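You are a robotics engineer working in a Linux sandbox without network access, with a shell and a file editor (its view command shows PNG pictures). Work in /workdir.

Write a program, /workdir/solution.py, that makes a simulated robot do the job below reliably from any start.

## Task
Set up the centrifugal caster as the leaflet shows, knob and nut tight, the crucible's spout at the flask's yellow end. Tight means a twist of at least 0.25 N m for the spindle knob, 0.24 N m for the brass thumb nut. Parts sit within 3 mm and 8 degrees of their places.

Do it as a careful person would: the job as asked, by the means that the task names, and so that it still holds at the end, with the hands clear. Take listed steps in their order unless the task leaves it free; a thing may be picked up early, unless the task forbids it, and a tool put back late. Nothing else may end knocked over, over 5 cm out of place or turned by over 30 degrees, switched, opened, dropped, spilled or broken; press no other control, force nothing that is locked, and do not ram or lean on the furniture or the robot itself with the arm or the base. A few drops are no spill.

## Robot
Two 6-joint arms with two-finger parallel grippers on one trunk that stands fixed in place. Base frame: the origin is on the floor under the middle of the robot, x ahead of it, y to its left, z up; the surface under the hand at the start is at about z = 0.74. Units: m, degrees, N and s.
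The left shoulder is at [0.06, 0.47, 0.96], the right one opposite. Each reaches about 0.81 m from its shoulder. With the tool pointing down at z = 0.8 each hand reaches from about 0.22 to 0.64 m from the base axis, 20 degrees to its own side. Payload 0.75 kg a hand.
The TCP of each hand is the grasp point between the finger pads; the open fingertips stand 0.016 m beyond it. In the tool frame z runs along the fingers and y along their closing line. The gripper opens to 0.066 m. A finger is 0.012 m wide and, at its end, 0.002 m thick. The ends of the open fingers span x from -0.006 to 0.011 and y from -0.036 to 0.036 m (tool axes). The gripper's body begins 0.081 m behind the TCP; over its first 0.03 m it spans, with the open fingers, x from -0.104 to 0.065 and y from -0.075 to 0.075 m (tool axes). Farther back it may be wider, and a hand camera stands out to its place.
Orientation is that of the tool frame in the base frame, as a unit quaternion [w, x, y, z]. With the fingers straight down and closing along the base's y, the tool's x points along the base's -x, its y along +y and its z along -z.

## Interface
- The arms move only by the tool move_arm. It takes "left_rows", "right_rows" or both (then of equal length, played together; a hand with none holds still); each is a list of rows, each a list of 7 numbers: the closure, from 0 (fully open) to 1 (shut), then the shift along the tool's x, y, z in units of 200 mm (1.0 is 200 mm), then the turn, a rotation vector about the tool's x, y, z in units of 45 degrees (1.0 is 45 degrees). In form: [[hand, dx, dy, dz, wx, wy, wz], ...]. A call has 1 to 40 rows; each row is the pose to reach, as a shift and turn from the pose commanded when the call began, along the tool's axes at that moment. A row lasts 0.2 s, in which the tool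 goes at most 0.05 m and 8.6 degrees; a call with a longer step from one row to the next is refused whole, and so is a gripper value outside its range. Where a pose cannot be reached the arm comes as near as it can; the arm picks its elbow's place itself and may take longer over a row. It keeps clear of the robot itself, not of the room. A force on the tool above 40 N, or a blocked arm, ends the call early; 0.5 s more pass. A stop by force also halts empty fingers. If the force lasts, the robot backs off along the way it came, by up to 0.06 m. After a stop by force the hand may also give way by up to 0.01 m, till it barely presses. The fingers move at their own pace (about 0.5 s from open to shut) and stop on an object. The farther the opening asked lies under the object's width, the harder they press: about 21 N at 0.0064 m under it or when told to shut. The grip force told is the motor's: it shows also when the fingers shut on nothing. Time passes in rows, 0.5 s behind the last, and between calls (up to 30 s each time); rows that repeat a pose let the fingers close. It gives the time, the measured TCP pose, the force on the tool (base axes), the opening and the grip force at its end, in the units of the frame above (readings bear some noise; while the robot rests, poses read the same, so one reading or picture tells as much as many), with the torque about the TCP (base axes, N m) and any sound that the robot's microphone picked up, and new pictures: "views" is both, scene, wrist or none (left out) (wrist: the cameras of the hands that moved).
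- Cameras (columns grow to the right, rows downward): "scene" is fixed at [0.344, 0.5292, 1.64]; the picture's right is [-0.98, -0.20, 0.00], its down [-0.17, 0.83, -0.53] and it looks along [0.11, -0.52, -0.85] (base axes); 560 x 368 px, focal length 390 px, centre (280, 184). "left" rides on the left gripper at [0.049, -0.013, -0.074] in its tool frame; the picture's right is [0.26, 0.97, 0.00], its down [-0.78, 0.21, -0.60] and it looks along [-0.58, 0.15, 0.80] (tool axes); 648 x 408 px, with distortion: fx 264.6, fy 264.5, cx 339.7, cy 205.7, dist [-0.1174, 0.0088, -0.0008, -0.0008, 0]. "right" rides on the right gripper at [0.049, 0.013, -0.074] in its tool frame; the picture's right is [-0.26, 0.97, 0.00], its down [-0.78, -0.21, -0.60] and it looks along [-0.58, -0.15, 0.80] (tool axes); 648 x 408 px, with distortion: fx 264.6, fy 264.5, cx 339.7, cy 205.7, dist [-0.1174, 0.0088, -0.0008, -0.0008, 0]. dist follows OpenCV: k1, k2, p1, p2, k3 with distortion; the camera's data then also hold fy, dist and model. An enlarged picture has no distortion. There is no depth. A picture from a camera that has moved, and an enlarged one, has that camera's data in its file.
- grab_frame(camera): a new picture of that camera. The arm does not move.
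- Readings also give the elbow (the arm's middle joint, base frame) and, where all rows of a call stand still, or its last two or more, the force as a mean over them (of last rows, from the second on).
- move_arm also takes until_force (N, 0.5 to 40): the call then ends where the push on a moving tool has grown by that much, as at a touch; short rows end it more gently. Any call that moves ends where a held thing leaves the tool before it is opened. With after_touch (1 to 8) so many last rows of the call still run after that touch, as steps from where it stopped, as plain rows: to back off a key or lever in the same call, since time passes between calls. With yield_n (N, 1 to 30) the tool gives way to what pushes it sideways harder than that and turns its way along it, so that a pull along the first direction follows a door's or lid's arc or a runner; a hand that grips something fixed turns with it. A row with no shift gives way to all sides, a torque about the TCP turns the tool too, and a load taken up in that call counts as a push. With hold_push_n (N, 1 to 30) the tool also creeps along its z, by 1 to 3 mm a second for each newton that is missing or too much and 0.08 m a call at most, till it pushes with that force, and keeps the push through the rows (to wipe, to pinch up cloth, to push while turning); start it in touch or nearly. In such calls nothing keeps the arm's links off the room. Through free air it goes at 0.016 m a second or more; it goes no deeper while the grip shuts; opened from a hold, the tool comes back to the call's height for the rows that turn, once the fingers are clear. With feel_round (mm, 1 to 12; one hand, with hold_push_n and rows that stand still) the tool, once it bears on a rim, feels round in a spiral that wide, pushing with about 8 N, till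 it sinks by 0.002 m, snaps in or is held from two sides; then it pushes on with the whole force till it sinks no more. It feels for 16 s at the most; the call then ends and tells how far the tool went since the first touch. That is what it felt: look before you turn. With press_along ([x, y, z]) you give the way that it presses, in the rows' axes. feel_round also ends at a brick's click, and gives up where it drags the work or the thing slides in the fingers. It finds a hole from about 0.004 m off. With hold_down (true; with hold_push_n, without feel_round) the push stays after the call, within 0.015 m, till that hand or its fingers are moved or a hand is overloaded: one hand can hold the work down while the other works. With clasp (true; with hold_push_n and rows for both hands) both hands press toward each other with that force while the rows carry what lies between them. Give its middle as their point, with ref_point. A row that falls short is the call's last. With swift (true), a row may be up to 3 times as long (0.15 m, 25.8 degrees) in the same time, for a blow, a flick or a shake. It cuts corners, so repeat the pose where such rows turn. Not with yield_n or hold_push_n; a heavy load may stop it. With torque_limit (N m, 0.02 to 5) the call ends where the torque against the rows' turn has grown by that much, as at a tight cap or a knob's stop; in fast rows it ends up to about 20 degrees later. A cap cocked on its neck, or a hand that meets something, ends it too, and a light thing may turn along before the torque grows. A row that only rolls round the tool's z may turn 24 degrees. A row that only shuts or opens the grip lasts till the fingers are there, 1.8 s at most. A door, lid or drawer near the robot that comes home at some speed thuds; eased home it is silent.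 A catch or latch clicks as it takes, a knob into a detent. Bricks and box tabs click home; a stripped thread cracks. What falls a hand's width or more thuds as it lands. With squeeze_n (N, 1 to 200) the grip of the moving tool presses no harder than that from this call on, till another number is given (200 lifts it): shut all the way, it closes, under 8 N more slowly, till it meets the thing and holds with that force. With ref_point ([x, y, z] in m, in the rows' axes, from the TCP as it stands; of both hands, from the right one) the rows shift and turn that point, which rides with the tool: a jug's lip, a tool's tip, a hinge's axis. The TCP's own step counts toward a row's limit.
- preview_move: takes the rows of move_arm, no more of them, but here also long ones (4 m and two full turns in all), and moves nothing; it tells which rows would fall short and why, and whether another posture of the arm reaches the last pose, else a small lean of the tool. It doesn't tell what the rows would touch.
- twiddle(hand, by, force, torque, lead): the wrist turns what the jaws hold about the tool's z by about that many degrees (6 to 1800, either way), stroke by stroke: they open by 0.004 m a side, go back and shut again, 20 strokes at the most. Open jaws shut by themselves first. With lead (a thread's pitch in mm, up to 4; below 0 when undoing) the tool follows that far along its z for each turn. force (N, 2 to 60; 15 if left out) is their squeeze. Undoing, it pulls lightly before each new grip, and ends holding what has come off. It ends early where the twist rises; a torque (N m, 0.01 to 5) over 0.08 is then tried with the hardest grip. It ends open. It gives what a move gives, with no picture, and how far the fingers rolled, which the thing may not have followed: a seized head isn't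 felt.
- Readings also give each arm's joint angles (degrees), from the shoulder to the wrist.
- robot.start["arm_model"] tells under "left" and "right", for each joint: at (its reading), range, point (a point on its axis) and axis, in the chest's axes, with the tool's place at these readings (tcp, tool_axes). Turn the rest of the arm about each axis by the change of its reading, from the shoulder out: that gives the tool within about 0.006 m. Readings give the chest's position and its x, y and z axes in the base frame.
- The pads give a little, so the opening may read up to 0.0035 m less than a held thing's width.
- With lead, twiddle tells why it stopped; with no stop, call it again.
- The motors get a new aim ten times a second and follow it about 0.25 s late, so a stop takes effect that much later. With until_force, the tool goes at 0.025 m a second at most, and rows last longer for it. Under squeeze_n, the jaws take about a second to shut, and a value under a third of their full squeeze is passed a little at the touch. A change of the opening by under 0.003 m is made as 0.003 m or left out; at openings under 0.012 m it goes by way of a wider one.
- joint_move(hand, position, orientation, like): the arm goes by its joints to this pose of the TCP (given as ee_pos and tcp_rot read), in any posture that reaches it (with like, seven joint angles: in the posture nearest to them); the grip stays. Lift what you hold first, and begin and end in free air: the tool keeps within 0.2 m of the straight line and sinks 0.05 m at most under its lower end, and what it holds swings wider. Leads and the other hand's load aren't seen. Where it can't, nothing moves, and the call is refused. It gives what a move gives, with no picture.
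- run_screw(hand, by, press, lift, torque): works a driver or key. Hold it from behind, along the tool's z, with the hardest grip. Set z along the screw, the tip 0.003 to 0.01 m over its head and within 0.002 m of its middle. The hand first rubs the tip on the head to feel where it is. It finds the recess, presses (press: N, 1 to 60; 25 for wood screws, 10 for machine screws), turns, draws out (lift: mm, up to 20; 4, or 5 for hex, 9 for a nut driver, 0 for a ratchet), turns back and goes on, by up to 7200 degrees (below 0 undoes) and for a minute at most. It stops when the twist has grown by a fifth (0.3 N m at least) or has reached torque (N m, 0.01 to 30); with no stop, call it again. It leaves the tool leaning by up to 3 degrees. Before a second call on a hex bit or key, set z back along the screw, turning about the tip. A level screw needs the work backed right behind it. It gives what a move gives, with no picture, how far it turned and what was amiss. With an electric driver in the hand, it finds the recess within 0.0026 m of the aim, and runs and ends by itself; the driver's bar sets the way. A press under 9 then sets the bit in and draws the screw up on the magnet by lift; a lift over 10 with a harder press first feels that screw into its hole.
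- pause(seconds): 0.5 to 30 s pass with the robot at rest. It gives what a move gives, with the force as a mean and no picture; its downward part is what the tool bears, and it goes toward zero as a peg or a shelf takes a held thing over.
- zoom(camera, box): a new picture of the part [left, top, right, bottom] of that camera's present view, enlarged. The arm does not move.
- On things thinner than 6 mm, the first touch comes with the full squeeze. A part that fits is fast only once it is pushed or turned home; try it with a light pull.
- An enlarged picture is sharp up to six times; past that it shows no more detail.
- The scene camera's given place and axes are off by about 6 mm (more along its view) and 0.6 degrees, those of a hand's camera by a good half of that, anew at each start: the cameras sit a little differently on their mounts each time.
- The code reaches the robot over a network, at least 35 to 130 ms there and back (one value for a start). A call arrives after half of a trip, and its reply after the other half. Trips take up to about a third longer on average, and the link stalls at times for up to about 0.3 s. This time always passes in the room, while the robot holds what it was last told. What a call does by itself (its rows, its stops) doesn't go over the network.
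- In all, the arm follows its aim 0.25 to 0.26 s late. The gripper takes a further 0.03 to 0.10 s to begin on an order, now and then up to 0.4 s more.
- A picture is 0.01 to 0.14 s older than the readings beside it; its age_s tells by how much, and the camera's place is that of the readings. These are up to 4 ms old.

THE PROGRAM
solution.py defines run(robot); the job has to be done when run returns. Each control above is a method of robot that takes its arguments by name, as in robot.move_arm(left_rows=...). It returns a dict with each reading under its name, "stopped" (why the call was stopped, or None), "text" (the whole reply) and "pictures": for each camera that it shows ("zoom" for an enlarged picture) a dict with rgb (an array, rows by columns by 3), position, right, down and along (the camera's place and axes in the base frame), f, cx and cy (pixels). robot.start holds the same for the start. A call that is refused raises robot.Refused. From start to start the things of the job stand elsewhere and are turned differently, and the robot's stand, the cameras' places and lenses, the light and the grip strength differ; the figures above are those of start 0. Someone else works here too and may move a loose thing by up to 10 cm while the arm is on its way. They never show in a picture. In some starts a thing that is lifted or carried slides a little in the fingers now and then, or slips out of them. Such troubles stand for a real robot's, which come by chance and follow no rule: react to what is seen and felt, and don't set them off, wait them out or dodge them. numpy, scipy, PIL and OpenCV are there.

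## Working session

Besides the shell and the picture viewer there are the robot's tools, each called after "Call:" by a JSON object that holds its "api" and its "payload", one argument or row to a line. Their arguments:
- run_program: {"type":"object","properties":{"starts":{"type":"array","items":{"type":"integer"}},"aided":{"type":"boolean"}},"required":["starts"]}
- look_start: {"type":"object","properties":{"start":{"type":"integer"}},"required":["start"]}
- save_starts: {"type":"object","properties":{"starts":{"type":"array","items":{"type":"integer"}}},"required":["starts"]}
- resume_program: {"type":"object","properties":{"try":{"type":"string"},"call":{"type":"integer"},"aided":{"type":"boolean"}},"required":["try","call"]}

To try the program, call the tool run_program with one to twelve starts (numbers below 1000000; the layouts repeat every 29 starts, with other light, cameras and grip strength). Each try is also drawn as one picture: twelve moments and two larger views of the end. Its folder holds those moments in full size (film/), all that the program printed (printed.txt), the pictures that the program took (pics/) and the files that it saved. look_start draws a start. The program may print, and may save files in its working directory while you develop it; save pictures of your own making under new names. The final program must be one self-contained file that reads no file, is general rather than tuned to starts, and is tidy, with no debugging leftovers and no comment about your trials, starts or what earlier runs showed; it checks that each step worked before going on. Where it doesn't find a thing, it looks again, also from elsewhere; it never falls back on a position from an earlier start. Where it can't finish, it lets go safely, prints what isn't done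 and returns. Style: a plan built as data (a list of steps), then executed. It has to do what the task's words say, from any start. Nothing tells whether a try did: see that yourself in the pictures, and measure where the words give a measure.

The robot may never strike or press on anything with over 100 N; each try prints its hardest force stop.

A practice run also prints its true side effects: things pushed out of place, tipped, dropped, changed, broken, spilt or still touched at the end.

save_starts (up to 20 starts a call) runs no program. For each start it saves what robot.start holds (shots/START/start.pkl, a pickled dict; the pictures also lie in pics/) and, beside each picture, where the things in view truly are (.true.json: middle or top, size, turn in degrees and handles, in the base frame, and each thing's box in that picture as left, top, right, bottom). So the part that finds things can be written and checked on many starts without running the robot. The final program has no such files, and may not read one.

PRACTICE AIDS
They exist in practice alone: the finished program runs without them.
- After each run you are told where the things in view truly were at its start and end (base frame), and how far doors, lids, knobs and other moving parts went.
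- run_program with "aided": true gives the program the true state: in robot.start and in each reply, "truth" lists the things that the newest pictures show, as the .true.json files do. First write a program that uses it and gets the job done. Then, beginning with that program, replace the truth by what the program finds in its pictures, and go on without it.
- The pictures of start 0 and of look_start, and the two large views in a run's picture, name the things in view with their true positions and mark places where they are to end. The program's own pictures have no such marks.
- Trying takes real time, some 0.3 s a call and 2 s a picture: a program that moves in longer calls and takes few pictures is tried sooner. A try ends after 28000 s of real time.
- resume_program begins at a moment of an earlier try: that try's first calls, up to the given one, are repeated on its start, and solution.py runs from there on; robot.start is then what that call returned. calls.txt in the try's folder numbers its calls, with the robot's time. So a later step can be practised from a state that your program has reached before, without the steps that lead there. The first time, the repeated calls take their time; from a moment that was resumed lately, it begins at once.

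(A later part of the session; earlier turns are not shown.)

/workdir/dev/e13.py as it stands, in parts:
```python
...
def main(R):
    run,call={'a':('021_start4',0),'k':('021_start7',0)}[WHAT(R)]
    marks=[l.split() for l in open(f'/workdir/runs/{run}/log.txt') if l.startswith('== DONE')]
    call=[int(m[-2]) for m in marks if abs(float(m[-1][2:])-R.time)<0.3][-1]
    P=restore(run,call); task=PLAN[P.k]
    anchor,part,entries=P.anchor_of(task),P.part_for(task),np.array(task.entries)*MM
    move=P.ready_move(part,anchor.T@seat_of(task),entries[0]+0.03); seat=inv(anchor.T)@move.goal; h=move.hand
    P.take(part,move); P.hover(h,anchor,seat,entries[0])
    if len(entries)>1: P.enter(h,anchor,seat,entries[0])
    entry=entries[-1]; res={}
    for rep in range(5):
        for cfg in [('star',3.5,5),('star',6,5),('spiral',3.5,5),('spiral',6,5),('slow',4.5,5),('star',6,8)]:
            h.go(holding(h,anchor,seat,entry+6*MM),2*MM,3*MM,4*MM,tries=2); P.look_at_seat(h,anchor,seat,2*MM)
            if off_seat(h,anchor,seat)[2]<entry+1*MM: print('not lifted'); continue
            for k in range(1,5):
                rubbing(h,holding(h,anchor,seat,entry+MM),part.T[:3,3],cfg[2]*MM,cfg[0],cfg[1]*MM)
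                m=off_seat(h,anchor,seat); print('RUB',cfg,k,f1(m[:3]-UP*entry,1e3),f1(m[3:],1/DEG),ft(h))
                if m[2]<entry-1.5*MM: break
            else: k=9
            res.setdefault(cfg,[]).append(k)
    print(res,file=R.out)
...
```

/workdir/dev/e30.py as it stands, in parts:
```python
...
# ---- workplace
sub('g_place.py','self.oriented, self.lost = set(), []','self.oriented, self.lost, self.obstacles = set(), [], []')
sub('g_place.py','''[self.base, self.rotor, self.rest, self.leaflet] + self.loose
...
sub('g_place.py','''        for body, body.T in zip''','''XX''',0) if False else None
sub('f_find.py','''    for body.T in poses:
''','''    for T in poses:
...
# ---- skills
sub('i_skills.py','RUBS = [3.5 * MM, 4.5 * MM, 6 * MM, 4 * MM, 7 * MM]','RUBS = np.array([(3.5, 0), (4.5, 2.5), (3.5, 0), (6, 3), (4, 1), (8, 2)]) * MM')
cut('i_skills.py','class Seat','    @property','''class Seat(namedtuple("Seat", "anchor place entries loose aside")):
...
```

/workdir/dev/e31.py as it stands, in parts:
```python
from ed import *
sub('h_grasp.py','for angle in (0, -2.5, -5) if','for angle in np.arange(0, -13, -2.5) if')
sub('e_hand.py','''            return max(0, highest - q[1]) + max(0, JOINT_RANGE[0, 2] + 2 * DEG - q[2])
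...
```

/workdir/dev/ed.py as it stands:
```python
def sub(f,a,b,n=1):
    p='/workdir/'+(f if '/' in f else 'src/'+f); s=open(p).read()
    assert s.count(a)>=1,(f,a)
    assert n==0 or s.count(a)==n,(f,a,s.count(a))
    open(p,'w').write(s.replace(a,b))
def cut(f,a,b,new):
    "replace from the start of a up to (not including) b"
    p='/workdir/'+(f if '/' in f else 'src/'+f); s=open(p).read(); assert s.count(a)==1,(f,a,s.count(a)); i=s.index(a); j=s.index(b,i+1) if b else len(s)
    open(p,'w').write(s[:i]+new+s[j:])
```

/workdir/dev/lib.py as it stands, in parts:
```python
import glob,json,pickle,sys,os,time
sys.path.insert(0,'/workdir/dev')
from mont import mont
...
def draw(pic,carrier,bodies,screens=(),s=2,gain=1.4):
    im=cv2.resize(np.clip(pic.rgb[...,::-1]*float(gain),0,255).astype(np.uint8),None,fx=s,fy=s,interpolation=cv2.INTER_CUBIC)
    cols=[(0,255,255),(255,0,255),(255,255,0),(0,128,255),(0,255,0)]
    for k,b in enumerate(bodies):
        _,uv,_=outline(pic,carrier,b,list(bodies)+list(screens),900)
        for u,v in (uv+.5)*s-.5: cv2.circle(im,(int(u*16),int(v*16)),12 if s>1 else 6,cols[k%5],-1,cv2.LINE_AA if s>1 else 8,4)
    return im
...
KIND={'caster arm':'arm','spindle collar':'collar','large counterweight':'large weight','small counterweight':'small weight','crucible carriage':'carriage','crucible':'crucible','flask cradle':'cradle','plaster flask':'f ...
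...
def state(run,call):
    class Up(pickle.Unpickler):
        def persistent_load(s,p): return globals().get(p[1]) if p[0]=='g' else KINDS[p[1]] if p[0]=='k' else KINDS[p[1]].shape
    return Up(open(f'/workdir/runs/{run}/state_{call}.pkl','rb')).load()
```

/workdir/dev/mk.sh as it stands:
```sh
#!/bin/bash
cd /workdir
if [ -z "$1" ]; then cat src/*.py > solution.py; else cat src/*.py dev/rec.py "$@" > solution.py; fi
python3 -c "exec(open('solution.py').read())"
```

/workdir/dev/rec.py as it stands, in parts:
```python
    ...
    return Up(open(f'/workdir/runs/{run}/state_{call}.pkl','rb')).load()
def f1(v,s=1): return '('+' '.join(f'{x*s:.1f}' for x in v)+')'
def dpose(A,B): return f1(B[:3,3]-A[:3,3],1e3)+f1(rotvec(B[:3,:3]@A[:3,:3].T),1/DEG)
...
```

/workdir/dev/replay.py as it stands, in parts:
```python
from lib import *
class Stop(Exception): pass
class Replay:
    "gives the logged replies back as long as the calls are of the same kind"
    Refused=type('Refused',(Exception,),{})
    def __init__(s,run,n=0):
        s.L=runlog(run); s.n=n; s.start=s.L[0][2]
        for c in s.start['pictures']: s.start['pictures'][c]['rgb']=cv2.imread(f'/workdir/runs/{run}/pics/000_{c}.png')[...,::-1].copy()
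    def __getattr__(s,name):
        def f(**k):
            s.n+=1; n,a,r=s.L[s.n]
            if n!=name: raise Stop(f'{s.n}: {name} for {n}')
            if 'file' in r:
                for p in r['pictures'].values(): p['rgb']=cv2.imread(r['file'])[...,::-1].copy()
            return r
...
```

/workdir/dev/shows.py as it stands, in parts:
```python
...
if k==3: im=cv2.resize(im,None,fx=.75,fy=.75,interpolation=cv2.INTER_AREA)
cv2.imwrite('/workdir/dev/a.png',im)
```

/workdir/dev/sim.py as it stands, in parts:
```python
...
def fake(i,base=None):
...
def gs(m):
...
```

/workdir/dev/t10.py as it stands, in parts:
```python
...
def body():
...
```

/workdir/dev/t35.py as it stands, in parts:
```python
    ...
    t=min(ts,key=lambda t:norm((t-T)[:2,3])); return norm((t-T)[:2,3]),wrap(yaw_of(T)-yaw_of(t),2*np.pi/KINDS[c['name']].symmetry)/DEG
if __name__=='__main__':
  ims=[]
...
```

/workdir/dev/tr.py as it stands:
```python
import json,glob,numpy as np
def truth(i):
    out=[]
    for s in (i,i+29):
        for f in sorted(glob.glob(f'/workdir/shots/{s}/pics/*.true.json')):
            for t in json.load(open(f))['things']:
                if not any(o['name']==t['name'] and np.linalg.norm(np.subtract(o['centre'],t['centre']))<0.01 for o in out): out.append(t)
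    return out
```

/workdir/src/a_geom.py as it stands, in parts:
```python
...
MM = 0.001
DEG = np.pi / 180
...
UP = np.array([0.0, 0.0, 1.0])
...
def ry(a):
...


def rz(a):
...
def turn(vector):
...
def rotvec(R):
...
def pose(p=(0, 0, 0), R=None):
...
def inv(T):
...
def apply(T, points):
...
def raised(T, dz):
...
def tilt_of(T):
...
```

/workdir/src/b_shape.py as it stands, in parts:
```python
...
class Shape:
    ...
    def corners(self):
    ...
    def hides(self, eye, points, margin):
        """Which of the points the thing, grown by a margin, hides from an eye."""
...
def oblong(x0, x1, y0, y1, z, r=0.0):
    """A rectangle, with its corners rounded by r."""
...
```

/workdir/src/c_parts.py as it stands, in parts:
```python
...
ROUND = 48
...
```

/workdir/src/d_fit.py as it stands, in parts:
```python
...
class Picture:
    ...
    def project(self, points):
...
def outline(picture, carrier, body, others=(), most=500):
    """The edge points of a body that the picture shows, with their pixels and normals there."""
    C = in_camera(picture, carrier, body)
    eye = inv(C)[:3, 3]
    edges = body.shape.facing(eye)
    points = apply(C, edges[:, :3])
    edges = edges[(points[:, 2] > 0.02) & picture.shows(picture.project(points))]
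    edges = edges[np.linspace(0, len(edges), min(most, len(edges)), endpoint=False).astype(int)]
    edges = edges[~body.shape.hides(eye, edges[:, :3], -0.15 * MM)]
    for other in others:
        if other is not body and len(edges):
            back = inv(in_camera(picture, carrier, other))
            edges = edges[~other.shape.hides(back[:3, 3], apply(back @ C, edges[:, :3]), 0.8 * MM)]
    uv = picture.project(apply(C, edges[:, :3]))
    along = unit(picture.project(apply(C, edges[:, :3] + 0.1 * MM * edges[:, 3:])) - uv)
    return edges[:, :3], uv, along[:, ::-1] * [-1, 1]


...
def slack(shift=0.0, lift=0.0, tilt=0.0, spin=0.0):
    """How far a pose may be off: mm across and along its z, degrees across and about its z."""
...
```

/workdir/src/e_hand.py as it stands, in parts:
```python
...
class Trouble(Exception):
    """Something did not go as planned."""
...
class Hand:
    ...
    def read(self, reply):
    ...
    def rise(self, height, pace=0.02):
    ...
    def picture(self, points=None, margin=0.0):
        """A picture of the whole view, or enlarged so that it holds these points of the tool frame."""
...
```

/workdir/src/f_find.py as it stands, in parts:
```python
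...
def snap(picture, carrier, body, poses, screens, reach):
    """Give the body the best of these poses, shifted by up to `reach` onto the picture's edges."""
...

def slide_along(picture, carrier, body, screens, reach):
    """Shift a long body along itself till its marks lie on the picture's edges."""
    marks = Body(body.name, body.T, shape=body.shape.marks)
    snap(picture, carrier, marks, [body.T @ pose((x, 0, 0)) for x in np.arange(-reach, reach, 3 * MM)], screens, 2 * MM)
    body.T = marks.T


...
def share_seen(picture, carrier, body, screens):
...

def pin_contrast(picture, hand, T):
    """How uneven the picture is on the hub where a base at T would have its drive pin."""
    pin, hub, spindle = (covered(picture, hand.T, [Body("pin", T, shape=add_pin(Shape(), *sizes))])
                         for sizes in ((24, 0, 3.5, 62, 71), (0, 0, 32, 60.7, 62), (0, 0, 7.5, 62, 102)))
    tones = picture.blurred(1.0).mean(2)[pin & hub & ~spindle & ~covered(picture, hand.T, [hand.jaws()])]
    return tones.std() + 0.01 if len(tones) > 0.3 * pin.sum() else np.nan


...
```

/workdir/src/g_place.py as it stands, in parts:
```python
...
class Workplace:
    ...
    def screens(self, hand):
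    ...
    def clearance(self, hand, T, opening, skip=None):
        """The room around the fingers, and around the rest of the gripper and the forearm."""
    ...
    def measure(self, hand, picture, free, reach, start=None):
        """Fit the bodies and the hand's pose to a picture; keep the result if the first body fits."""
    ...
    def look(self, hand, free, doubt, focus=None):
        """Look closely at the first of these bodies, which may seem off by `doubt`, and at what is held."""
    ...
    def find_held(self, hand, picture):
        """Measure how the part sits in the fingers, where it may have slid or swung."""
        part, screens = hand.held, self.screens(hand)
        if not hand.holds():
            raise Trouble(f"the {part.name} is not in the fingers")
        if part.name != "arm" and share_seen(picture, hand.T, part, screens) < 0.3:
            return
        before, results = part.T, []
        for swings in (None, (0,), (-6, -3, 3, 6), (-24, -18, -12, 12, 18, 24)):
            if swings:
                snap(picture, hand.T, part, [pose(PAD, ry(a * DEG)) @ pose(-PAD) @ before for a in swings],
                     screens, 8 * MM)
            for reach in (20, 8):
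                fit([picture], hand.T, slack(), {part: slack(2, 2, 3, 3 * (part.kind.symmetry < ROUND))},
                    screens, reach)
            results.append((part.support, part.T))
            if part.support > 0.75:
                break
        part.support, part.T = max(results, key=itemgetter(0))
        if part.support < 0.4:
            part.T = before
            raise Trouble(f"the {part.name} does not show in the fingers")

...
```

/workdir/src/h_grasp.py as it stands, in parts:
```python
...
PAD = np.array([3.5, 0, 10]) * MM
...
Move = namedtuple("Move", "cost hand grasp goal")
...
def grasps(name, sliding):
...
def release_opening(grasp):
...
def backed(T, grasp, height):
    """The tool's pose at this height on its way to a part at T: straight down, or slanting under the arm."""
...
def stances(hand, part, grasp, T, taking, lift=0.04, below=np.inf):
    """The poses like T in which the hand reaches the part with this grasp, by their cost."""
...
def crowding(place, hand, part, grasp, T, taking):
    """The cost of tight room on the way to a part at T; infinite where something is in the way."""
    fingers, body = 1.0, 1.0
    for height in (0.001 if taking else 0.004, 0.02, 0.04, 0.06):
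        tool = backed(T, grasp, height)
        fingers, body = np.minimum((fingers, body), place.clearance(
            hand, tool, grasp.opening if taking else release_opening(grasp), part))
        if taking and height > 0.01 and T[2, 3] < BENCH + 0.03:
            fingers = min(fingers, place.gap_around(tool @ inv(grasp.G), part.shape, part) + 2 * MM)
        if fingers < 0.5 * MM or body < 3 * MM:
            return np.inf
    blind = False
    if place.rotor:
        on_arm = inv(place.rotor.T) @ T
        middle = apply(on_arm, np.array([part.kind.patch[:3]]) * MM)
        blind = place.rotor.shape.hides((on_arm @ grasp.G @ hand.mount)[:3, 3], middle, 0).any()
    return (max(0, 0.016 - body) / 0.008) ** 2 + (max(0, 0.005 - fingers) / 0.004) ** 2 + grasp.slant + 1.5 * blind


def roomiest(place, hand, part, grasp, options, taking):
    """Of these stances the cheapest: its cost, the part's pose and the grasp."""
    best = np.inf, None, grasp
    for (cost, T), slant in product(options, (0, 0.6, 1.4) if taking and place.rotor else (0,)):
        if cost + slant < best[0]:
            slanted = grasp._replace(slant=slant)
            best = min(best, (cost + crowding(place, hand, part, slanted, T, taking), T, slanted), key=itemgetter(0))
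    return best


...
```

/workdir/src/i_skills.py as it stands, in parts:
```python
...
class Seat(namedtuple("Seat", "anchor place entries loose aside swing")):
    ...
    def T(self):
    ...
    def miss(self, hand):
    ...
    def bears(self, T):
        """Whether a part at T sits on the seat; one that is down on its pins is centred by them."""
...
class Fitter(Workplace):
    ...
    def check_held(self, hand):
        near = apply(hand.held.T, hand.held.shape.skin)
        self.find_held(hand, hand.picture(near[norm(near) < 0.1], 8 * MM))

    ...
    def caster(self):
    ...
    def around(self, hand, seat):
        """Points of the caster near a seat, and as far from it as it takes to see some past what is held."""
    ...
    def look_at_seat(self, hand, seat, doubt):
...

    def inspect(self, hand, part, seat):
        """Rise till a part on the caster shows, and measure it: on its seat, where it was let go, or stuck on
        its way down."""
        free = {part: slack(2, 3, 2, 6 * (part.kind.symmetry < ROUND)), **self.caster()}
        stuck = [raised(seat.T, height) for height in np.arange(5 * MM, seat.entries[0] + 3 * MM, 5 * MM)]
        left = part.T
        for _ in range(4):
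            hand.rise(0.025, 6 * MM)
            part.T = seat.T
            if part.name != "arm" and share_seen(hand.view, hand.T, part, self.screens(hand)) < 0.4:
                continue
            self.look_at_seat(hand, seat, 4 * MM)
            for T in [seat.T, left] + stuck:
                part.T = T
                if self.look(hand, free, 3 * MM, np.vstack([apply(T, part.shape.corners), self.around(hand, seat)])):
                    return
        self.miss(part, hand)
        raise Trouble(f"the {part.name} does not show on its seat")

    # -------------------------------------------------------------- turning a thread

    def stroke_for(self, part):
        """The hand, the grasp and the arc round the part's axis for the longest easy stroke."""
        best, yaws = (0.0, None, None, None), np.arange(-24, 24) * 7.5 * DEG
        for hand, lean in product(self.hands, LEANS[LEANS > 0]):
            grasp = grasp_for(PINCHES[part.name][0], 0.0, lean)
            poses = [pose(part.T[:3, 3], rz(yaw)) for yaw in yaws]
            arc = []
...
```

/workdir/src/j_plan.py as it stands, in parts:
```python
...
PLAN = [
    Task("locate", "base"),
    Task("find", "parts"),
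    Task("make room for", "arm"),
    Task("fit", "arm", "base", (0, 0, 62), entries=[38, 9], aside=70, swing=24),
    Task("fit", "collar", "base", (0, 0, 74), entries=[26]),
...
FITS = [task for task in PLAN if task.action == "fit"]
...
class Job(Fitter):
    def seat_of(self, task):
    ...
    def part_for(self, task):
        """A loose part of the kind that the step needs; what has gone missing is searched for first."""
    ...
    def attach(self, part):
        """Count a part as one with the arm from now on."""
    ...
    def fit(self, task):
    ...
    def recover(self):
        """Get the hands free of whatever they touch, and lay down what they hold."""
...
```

```bash
cd /workdir; cat > dev/rp.py <<'EOF'
from replay import *
import lib
# rp.py RUN call [show calls...] : replay from the last state before that call
def f1(v,s=1): return '('+' '.join(f'{x*s:.1f}' for x in v)+')'
def dpose(A,B): return f1(B[:3,3]-A[:3,3],1e3)+f1(rotvec(B[:3,:3]@A[:3,:3].T),1/DEG)
ims=[]; SHOW=[]; FROM=0
def wrap_(cls,name):
    def deco(g):
        old=getattr(cls,name); setattr(cls,name,lambda *a,**k:g(old,*a,**k))
    return deco
def tr(name): return ' '.join(f"[{t['centre']} y{t['yaw']} t{t['tilt']}]" for t in R.L[R.n][2].get('truth',[]) if KIND.get(t['name'])==name)
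@wrap_(lib.Workplace,'measure')
def _(old,P,h,pic,free,*a,**k):
    b=next(iter(free)); T0=h.T; B0=b.T; t0=time.time(); ok=old(P,h,pic,free,*a,**k)
    if R.n>=FROM: print(R.n,ok,' '.join(f'{x.name} {x.support:.2f}/{x.seen}' for x in free),dpose(T0,B0@inv(b.T)@h.T),f'{time.time()-t0:.2f}s')
    if R.n in SHOW: ims.append(draw(pic,h.T,list(free)+[h.held]*bool(h.held),P.screens(h),s=S,gain=1.8))
    return ok
@wrap_(lib.Workplace,'find_held')
def _(old,P,h,pic):
    b=h.held; T0=b.T
    try: old(P,h,pic)
    finally:
        if R.n>=FROM: print(R.n,f'held {b.support:.2f}/{b.seen} {dpose(T0,b.T)} tilt {tilt_of(h.T@b.T)/DEG:.1f} {tr(b.name)}')
def play(run,call,upto=10**9):
    global R,FROM; FROM=call
    c=max(n for n in [int(f.split('_')[-1][:-4]) for f in glob.glob(f'/workdir/runs/{run}/state_*.pkl')] if n<call)
    P=state(run,c); R=Replay(run,c); R.L=R.L[:upto+1]+[('end',0,0)]; P.robot=R
    for h in P.hands: h.robot=R
    rec=f'== RECOVER: call {c} ' in open(f'/workdir/runs/{run}/log.txt').read()
    task=PLAN[P.k]
    try:
        if rec: P.recover()
        getattr(P,task.action.replace(' ','_'))(task)
    except (Stop,Trouble) as e: print(e)
    return P
S=int(os.environ.get('S',1))
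if __name__=='__main__':
    for a in sys.argv[1:]:
        run,*cs=a.split(':'); SHOW[:]=map(int,cs); play(glob.glob(f'/workdir/runs/{run}')[0].split('/')[-1],SHOW[0],SHOW[-1])
    k=1 if len(ims)==1 or S>1 else 2
    while len(ims)%k: ims.append(ims[0]*0)
    ims=[cv2.resize(i,ims[0].shape[1::-1]) for i in ims]
    cv2.imwrite('/workdir/dev/a.png',np.vstack([np.hstack(ims[i:i+k]) for i in range(0,len(ims),k)]))
EOF
cd dev; python3 rp.py 029_start58:668:674 029_start68:996:1001 029_start55:602:604
cat > /tmp/e.py <<'EOF'
import sys; sys.path.insert(0,'/workdir/dev')
from ed import *
f='src/d_fit.py'
sub(f,'''    edges = edges[np.linspace(0, len(edges), min(most, len(edges)), endpoint=False).astype(int)]
''','')
sub(f,'''    uv = picture.project(apply(C, edges[:, :3]))
    along''','''    edges = edges[np.linspace(0, len(edges), min(most, len(edges)), endpoint=False).astype(int)]
    uv = picture.project(apply(C, edges[:, :3]))
    along''')
EOF
python3 /tmp/e.py; echo; python3 rp.py 029_start58:668:674 029_start68:996:1001 029_start55:602:604
```

```text
668 held 0.77/368 (0.3 0.2 -0.4)(-0.6 -0.1 0.5) tilt 0.8 [[0.554, -0.093, 0.92] y-180.0 t91]
668 False arm 0.46/37 base 0.28/46 (0.0 -0.0 -0.0)(0.0 -0.0 -0.0) 0.02s
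672 held 0.80/368 (-0.1 0.4 -0.0)(-0.8 -0.0 0.5) tilt 1.1 [[0.556, -0.09, 0.907] y-179.0 t90]
672 False arm 0.41/68 base 0.12/69 (0.0 -0.0 -0.0)(-0.0 0.0 -0.0) 0.02s
674 held 0.80/368 (0.1 0.1 -0.1)(-0.3 0.1 0.2) tilt 0.2 [[0.558, -0.089, 0.901] y-179.0 t90]
674 False arm 0.35/94 base 0.07/68 (0.0 -0.0 -0.0)(0.0 -0.0 -0.0) 0.02s
the caster's arm does not show as it should
996 held 0.83/284 (2.1 0.2 1.3)(-0.3 4.5 2.8) tilt 4.6 [[0.601, -0.092, 0.917] y-179.0 t90]
996 False arm 0.33/61 base 0.23/94 (-0.0 -0.0 0.0)(-0.0 0.0 0.0) 0.02s
999 held 0.83/302 (-0.3 -0.3 -0.1)(0.5 -0.5 0.3) tilt 0.8 [[0.603, -0.09, 0.906] y-177.0 t86]
999 False arm 0.42/45 base 0.64/70 (-0.0 -0.0 0.0)(-0.0 -0.0 -0.0) 0.02s
1001 held 0.82/276 (0.5 0.1 0.2)(-0.3 0.7 -1.0) tilt 0.9 [[0.603, -0.089, 0.899] y-176.0 t86]
1001 False arm 0.50/38 base 0.69/52 (-0.0 -0.0 0.0)(-0.0 0.0 -0.0) 0.02s
the caster's arm does not show as it should
602 held 0.84/256 (0.3 0.0 -0.1)(-0.1 0.2 -0.1) tilt 0.2 [[0.555, -0.086, 0.858] y-88.0 t1]
602 True arm 0.72/230 base 0.50/38 (-1.8 -5.2 -1.2)(-0.5 0.3 0.2) 0.02s
604 held 0.71/23 (4.5 4.4 5.2)(-0.2 6.5 -3.3) tilt 6.8 [[0.56, -0.078, 0.849] y-89.0 t1]
604 True arm 0.71/215 base 0.54/24 (2.1 1.8 -0.3)(-0.1 0.2 0.5) 0.03s
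605: move_arm for end

668 held 0.77/368 (0.3 0.2 -0.4)(-0.6 -0.1 0.5) tilt 0.8 [[0.554, -0.093, 0.92] y-180.0 t91]
668 True arm 0.89/228 base 0.84/122 (2.0 -2.3 -1.1)(0.0 -0.2 -0.0) 0.04s
672 held 0.80/368 (-0.1 0.4 -0.0)(-0.8 -0.0 0.5) tilt 0.9 [[0.556, -0.09, 0.907] y-179.0 t90]
672 True arm 0.89/202 base 0.84/105 (-0.2 -0.0 -0.1)(-0.0 -0.1 0.1) 0.04s
674: move_arm for zoom
996 held 0.84/284 (2.1 0.2 1.3)(-0.3 4.5 2.8) tilt 4.6 [[0.601, -0.092, 0.917] y-179.0 t90]
996 True arm 0.82/302 base 0.92/142 (-0.5 -1.9 -1.4)(0.4 0.1 0.1) 0.05s
999: move_arm for zoom
602 held 0.84/256 (0.3 0.0 -0.1)(-0.1 0.2 -0.1) tilt 0.2 [[0.555, -0.086, 0.858] y-88.0 t1]
602 True arm 0.76/500 base 0.84/70 (-0.5 2.6 -3.6)(-0.2 0.9 0.5) 0.04s
604: move_arm for zoom
```

View /workdir/dev/a.png

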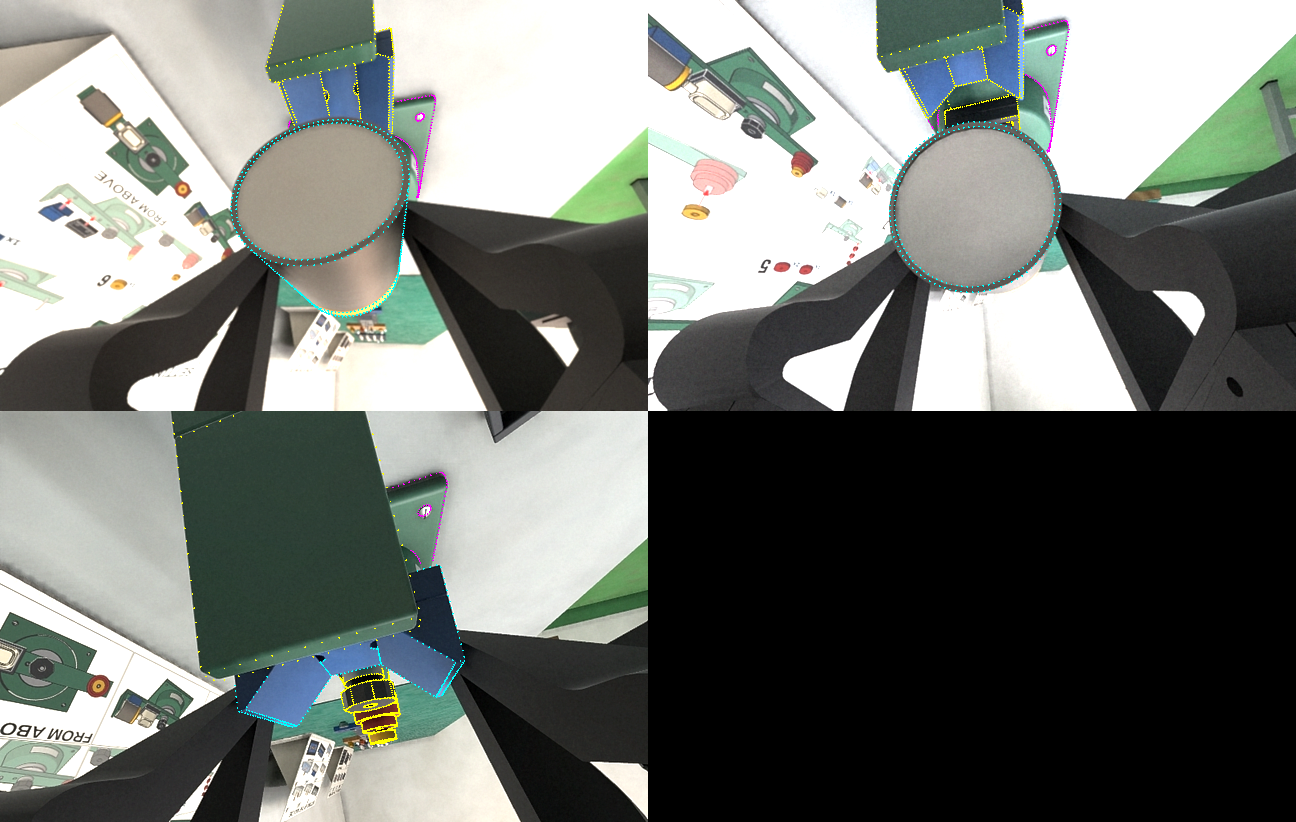

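```bash
cd /workdir; cat > /tmp/e.py <<'EOF'
import sys; sys.path.insert(0,'/workdir/dev')
from ed import *
sub('h_grasp.py','1.5 * blind','5 * blind')
sub('f_find.py','''def slide_along(''','''def settle(picture, carrier, body, groups, screens, reach):
    """Fit a body as it is, then from the best of each group of poses, till it fits well; keep the best."""
    results = []
    for poses in [None] + groups:
        if poses:
            snap(picture, carrier, body, poses, screens, reach)
        for span in (20, 8):
            fit([picture], carrier, slack(), {body: slack(2, 2, 3, 3 * (body.kind.symmetry < ROUND))}, screens, span)
        results.append((body.support * in_sight(picture, carrier, body, screens), body.T))
        if results[-1][0] > 0.75:
            break
    body.support, body.T = max(results, key=itemgetter(0))


def slide_along(''')
sub('f_find.py','''def pin_contrast(''','''def in_sight(picture, carrier, body, screens, share=0.3):
    """Whether enough of a part shows to measure it; of the long arm a stretch will do."""
    return body.name == "arm" or share_seen(picture, carrier, body, screens) > share


def pin_contrast(''')
cut('g_place.py','''        if part.name != "arm" and share_seen(picture, hand.T, part, screens) < 0.3:''','''        if part.support < 0.4:''','''        if not in_sight(picture, hand.T, part, screens, 0.35):
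            return
        before, swings = part.T, [(0,), (-6, -3, 3, 6), (-24, -18, -12), (12, 18, 24)]
        settle(picture, hand.T, part, [[pose(PAD, ry(a * DEG)) @ pose(-PAD) @ before for a in group] for group in swings],
               screens, 8 * MM)
''')
cut('i_skills.py','''    def inspect(self''','''    # -------------------------------------------------------------- turning''','''    def inspect(self, hand, part, seat):
        """Rise till a part on the caster shows, and measure it: on its seat, where it was let go, or stuck or
        tilted on its way down."""
        free = {part: slack(2, 3, 2, 6 * (part.kind.symmetry < ROUND)), **self.caster()}
        tilts = [np.eye(3)] + [turn(rz(k * np.pi / 4)[:, 0] * a * DEG) for k, a in product(range(8), (10, 22))]
        guesses = [[part.T]] + [[seat.T @ pose(UP * height, tilt) for tilt in tilts]
                                for height in np.arange(0, seat.entries[0] + 6 * MM, 5 * MM)]
        for _ in range(4):
            hand.rise(0.025, 6 * MM)
            part.T, screens = seat.T, self.screens(hand)
            if not in_sight(hand.view, hand.T, part, screens, 0.4):
                continue
            self.look_at_seat(hand, seat, 4 * MM)
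            focus = np.vstack([apply(seat.T, part.shape.corners), self.around(hand, seat)])
            if self.look(hand, free, 3 * MM, focus) and seat.bears(part.T):
                return
            focus = np.vstack([focus, apply(raised(seat.T, seat.entries[0]), part.shape.corners)])
            picture = hand.picture(apply(inv(hand.T), focus), 0.015)
            settle(picture, hand.T, part, guesses, screens, 0.015)
            if self.measure(hand, picture, free, 6):
                return
        self.miss(part, hand)
        raise Trouble(f"the {part.name} does not show on its seat")

''')
EOF
python3 /tmp/e.py; cd dev; (python3 t20.py $(seq 0 14) > /tmp/a.txt &  python3 t20.py $(seq 15 28) > /tmp/b.txt; wait); cat /tmp/a.txt /tmp/b.txt | sed 's/ to \[[^]]*\] y-*[0-9]*//g; s/^\([0-9]*\) .*|/\1/' | cut -c1-330
```

```text
0 arm l6.0 w40 l40 c4; large weight l5.0 w52 l12; large weight l5.7 w52 l24; small weight l5.0 w40 l12; **stroke** carriage r3.9 w4 l36; crucible r5.2 w38 l32 c-7; <flask r3.9 w50 l18 c22> 28s
1 <knob l0.1 w41 l4> large weight l5.4 w52 l24; large weight l5.4 w52 l24; small weight l5.6 w40 l24; **stroke** <cradle r1.6 w40 l32> 30s
2 arm r3.7 w40 l24 c-4; large weight l5.0 w52 l12; large weight l6.7 w52 l24; small weight l5.1 w40 l8; **stroke** 27s
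3 arm r6.2 w40 l40 c-4; [l l40 82] large weight l5.3 w52 l20; large weight l5.1 w52 l20; small weight l5.2 w40 l20; **stroke** <flask r3.5 w50 l-8> 31s
4 <arm r0.8 w40 l-4 c8> large weight l5.0 w52 l8; large weight l5.1 w52 l-0; small weight l5.1 w40 l-0; **stroke** 42s
5 arm r4.2 w40 l24 c8; large weight l5.1 w52 l4; large weight l5.6 w52 l16; small weight l5.2 w40 l-0; **stroke** <cradle r1.1 w40 l24> 39s
6 slide <arm l54.3 w40 l8> <arm l3.5 w40 l-8> large weight l5.0 w52 l8; large weight l5.4 w52 l-4; small weight l5.0 w40 l8; **stroke** 45s
7 large weight l5.0 w52 l4; large weight l5.0 w52 l8; small weight l5.1 w40 l4; **stroke** <crucible r0.3 w38 l-0> <flask r4.0 w50 l28> 44s
8 large weight l5.9 w52 l24; large weight l5.0 w52 l8; small weight l5.1 w40 l12; **stroke** crucible r3.5 w38 l-24; 44s
9 arm r6.1 w40 l40 c-4; [l l40 82] large weight l5.2 w52 l20; large weight l5.5 w52 l20; small weight l5.2 w40 l20; **stroke** <flask r3.5 w50 l-0> 34s
10 slide <arm r48.3 w40 l16> <arm r7.7 w40 l24> arm l14.0 w40 l43 c8; [l l40 75] large weight l5.4 w52 l20; large weight l5.7 w52 l24; small weight l5.4 w40 l20; **stroke** cradle r11.8 w56 l36 c-7; carriage r5.4 w4 l48; <crucible r1.6 w38 l8> crucible r7.2 w53 l48; <flask r3.5 w50 l4> flask r5.3 w50 l43 c-8; 28s
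11 <arm l6.5 w40 l28> arm r5.7 w40 l40 c-4; [l l40 82] large weight l5.2 w52 l20; large weight l5.2 w52 l20; small weight l5.6 w40 l20; **stroke** 20s
12 large weight l5.1 w52 l12; large weight l5.2 w52 l-0; small weight l5.0 w40 l8; **stroke** flask r3.6 w50 l-0 c-8; 37s
13 large weight l5.1 w52 l8; large weight l5.0 w52 l8; small weight l5.1 w40 l16; **stroke** <cradle r1.3 w40 l28> 41s
14 large weight l5.7 w52 l24; large weight l5.3 w52 l20; small weight r7.5 w40 l44; **stroke** 20s
15 large weight l5.2 w52 l16; large weight l5.1 w52 l20; small weight l5.1 w40 l16; **stroke** 30s
16 large weight l5.2 w52 l16; large weight l5.3 w52 l16; small weight r6.6 w40 l28; **stroke** 27s
17 <arm l2.1 w40 l8> large weight l5.0 w52 l8; large weight l5.1 w52 l4; small weight l5.1 w40 l16; **stroke** crucible r3.8 w53 l28; 31s
18 large weight l5.0 w52 l8; large weight l5.0 w52 l8; small weight l5.3 w40 l16; **stroke** 31s
19 arm r17.0 w40 l47 c-8; [l l48 52] large weight l5.9 w52 l28; large weight l6.1 w52 l28; small weight l5.7 w40 l28; **stroke** <cradle r1.1 w56 l20> cradle r4.7 w56 l-24 c7; carriage r3.7 w4 l36; crucible r5.8 w53 l32; <flask r3.5 w50 l12 c8> flask r3.8 w50 l36 c-8; 17s
20 arm l5.9 w40 l36 c4; large weight l5.1 w52 l12; large weight l5.0 w52 l12; small weight l5.1 w40 l12; **stroke** <cradle r0.4 w40 l8> carriage r3.6 w4 l36; crucible r4.9 w53 l40; <flask r4.1 w50 l20 c8> 41s
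21 <knob l0.0 w41 l8> large weight l5.6 w52 l28; large weight l5.9 w52 l28; small weight l5.5 w40 l24; **stroke** 23s
22 <arm r3.5 w40 l24 c4> large weight l5.0 w52 l8; large weight l5.0 w52 l12; small weight l5.1 w40 l16; **stroke** 33s
23 arm r4.0 w40 l32 c-4; knob l3.6 w41 l48; large weight l5.6 w52 l24; large weight l5.8 w52 l24; small weight l5.9 w40 l24; **stroke** 16s
24 large weight l5.1 w52 l16; large weight l5.3 w52 l16; small weight r5.7 w40 l24; **stroke** 32s
25 large weight l5.1 w52 l4; large weight l5.0 w52 l4; small weight l5.1 w40 l20; **stroke** <flask r3.7 w50 l24> 51s
26 arm l5.9 w40 l36 c4; large weight l5.1 w52 l20; large weight l5.6 w52 l12; small weight l5.3 w40 l16; **stroke** <cradle l0.3 w56 l16> carriage r4.2 w4 l32; crucible r5.6 w38 l32 c-7; 30s
27 arm l6.4 w40 l40 c4; large weight l5.2 w52 l12; large weight l5.0 w52 l12; small weight l5.5 w40 l12; **stroke** cradle r3.5 w56 l-24; carriage r3.6 w4 l36; crucible r5.0 w53 l40; <flask r4.1 w50 l28> 28s
28 large weight l5.9 w52 l-12; large weight l5.0 w52 l12; small weight l5.3 w40 l16; **stroke** <cradle r1.8 w56 l24> <flask r3.2 w50 l16> 50s
```

```bash
cd /workdir; cat > /tmp/e.py <<'EOF'
import sys; sys.path.insert(0,'/workdir/dev')
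from ed import *
cut('h_grasp.py','''    blind = False''','''def roomiest''','''    hidden = 0.0
    if place.rotor:
        on_arm, (x, y, z) = inv(place.rotor.T) @ T, 0.7 * part.shape.corners.max(0)
        eye = (on_arm @ grasp.G @ hand.mount)[:3, 3]
        hidden = place.rotor.shape.hides(eye, apply(on_arm, oblong(-x, x, -y, y, z)), 0).mean()
    return max(0, 2 - body / 0.008) ** 2 + max(0, 1.25 - fingers / 0.004) ** 2 + grasp.slant + 6 * hidden ** 2


''')
sub('h_grasp.py','''"""The cost of tight room on the way to a part at T; infinite where something is in the way."""''','''"""The cost of tight room and a blocked view on the way to a part at T; infinite where there is no way."""''')
EOF
python3 /tmp/e.py; cd dev; (python3 t20.py $(seq 0 14) > /tmp/a.txt &  python3 t20.py $(seq 15 28) > /tmp/b.txt; wait); cat /tmp/a.txt /tmp/b.txt | sed 's/ to \[[^]]*\] y-*[0-9]*//g; s/^\([0-9]*\) .*|/\1/; s/<\([a-z]*\) [^>]*>/<\1>/g' | cut -c1-330
```

```text
0 arm l6.0 w40 l40 c4; carriage r3.9 w4 l36; crucible r5.2 w38 l32 c-7; <flask> 23s
1 <knob> <cradle> 31s
2 arm r3.7 w40 l24 c-4; 21s
3 arm r6.2 w40 l40 c-4; [l l40 82] <flask> 27s
4 <arm> 34s
5 arm r4.2 w40 l24 c8; <cradle> 22s
6 slide <arm> <arm> 24s
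7 <crucible> <flask> 25s
8 crucible r3.5 w38 l-24; 23s
9 arm r6.1 w40 l40 c-4; [l l40 82] <flask> 19s
10 slide <arm> <arm> arm l14.0 w40 l43 c8; [l l40 75] cradle r12.8 w56 l36 c-7; carriage r5.4 w4 l48; <crucible> crucible r7.2 w53 l48; <flask> flask r7.0 w50 l40 c-8; 22s
11 <arm> arm r5.7 w40 l40 c-4; [l l40 82] 13s
12 flask r3.6 w50 l-0 c-8; 21s
13 <cradle> 21s
14 18s
15 24s
16 25s
17 <arm> crucible r3.8 w53 l28; 28s
18 28s
19 arm r17.0 w40 l47 c-8; [l l48 52] <cradle> cradle r4.7 w56 l-24 c7; carriage r3.7 w4 l36; crucible r5.8 w53 l32; <flask> flask r4.5 w50 l24 c-8; 20s
20 arm l5.9 w40 l36 c4; <cradle> carriage r3.6 w4 l36; crucible r4.9 w53 l40; <flask> 33s
21 <knob> 17s
22 <arm> 23s
23 arm r4.0 w40 l32 c-4; knob l3.6 w41 l48; 12s
24 19s
25 <flask> 31s
26 arm l5.9 w40 l36 c4; <cradle> carriage r4.2 w4 l32; crucible r5.6 w38 l32 c-7; 18s
27 arm l6.4 w40 l40 c4; carriage r3.6 w4 l36; crucible r5.0 w53 l40; <flask> 23s
28 <cradle> <flask> 31s
```

```bash
cd /workdir/dev; cat > t51.py <<'EOF'
from sim import *
P=fake(10)
for task in FITS[:7]:
    part=P.part_for(task); part.T=raised(P.seat_of(task).T,-task.thread*MM); P.attach(part)
task=FITS[7]; part=P.part_for(task); T=P.seat_of(task).T; h=P.hands[1]
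for g in grasps('cradle',False):
    if g.width<0.05:
        for c,A in stances(h,part,g,T,False)[:1]:
            print(gs(Move(0,h,g,A)),((A@g.G)[:3,3]-T[:3,3]).round(3),round(g.cost,1),round(c,1),[np.round(np.array(P.clearance(h,backed(A,g,z),release_opening(g),part))*1e3,1) for z in (.004,.02,.04)])
EOF
python3 t51.py
```

```text
r0.0 w40 l-24 [-0.021  0.     0.016] 1.8 3.0 [array([-4.7, 20. ]), array([-4.9, 20. ]), array([ 2.7, 20. ])]
r0.0 w40 l36 [0.011 0.    0.019] 1.3 1.5 [array([-9.1, 20. ]), array([-6.5, 20. ]), array([ 0.7, 20. ])]
r0.0 w40 l40 [0.01  0.    0.019] 1.5 1.0 [array([-9.1, 20. ]), array([-6.5, 20. ]), array([ 0.2, 20. ])]
r0.0 w40 l44 [0.01  0.    0.019] 1.8 0.8 [array([-9., 20.]), array([-6.5, 20. ]), array([-0., 20.])]
r0.0 w40 l48 [0.009 0.    0.019] 2.1 0.9 [array([-8.6, 20. ]), array([-6.4, 20. ]), array([-0.8, 20. ])]
r0.0 w40 l28 [-0.016  0.     0.019] 0.9 1.4 [array([-6.5, 20. ]), array([-4.6, 20. ]), array([ 2.7, 20. ])]
r0.0 w40 l32 [-0.016  0.     0.019] 1.0 0.8 [array([-5.7, 20. ]), array([-4.3, 20. ]), array([ 2.7, 20. ])]
r0.0 w40 l36 [-0.017  0.     0.019] 1.3 0.5 [array([-3.9, 20. ]), array([-4., 20.]), array([ 2.7, 20. ])]
r0.0 w40 l40 [-0.018  0.     0.019] 1.5 0.6 [array([-3.5, 20. ]), array([-3.3, 20. ]), array([ 2.7, 20. ])]
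r0.0 w40 l44 [-0.018  0.     0.019] 1.8 0.8 [array([-2., 20.]), array([-1.7, 20. ]), array([ 2.6, 20. ])]
r0.0 w40 l48 [-0.019  0.     0.019] 2.1 1.0 [array([-1.6, 20. ]), array([-1.6, 20. ]), array([ 2.6, 20. ])]
```

```bash
cd /workdir; dev/mk.sh dev/full.py; cd dev; python3 rp.py 029_start68:871:872 029_start68:845:849
```

```text
the right hand was held up
the right hand was held up
Traceback (most recent call last):
  File "/workdir/dev/rp.py", line 43, in <module>
    cv2.imwrite('/workdir/dev/a.png',np.vstack([np.hstack(ims[i:i+k]) for i in range(0,len(ims),k)]))
                                     ~~~~~~~~~^^^^^^^^^^^^^^^^^^^^^^^^^^^^^^^^^^^^^^^^^^^^^^^^^^^^^^
    return _nx.concatenate(arrs, 0, dtype=dtype, casting=casting)
           ~~~~~~~~~~~~~~~^^^^^^^^^^^^^^^^^^^^^^^^^^^^^^^^^^^^^^^
ValueError: need at least one array to concatenate
```

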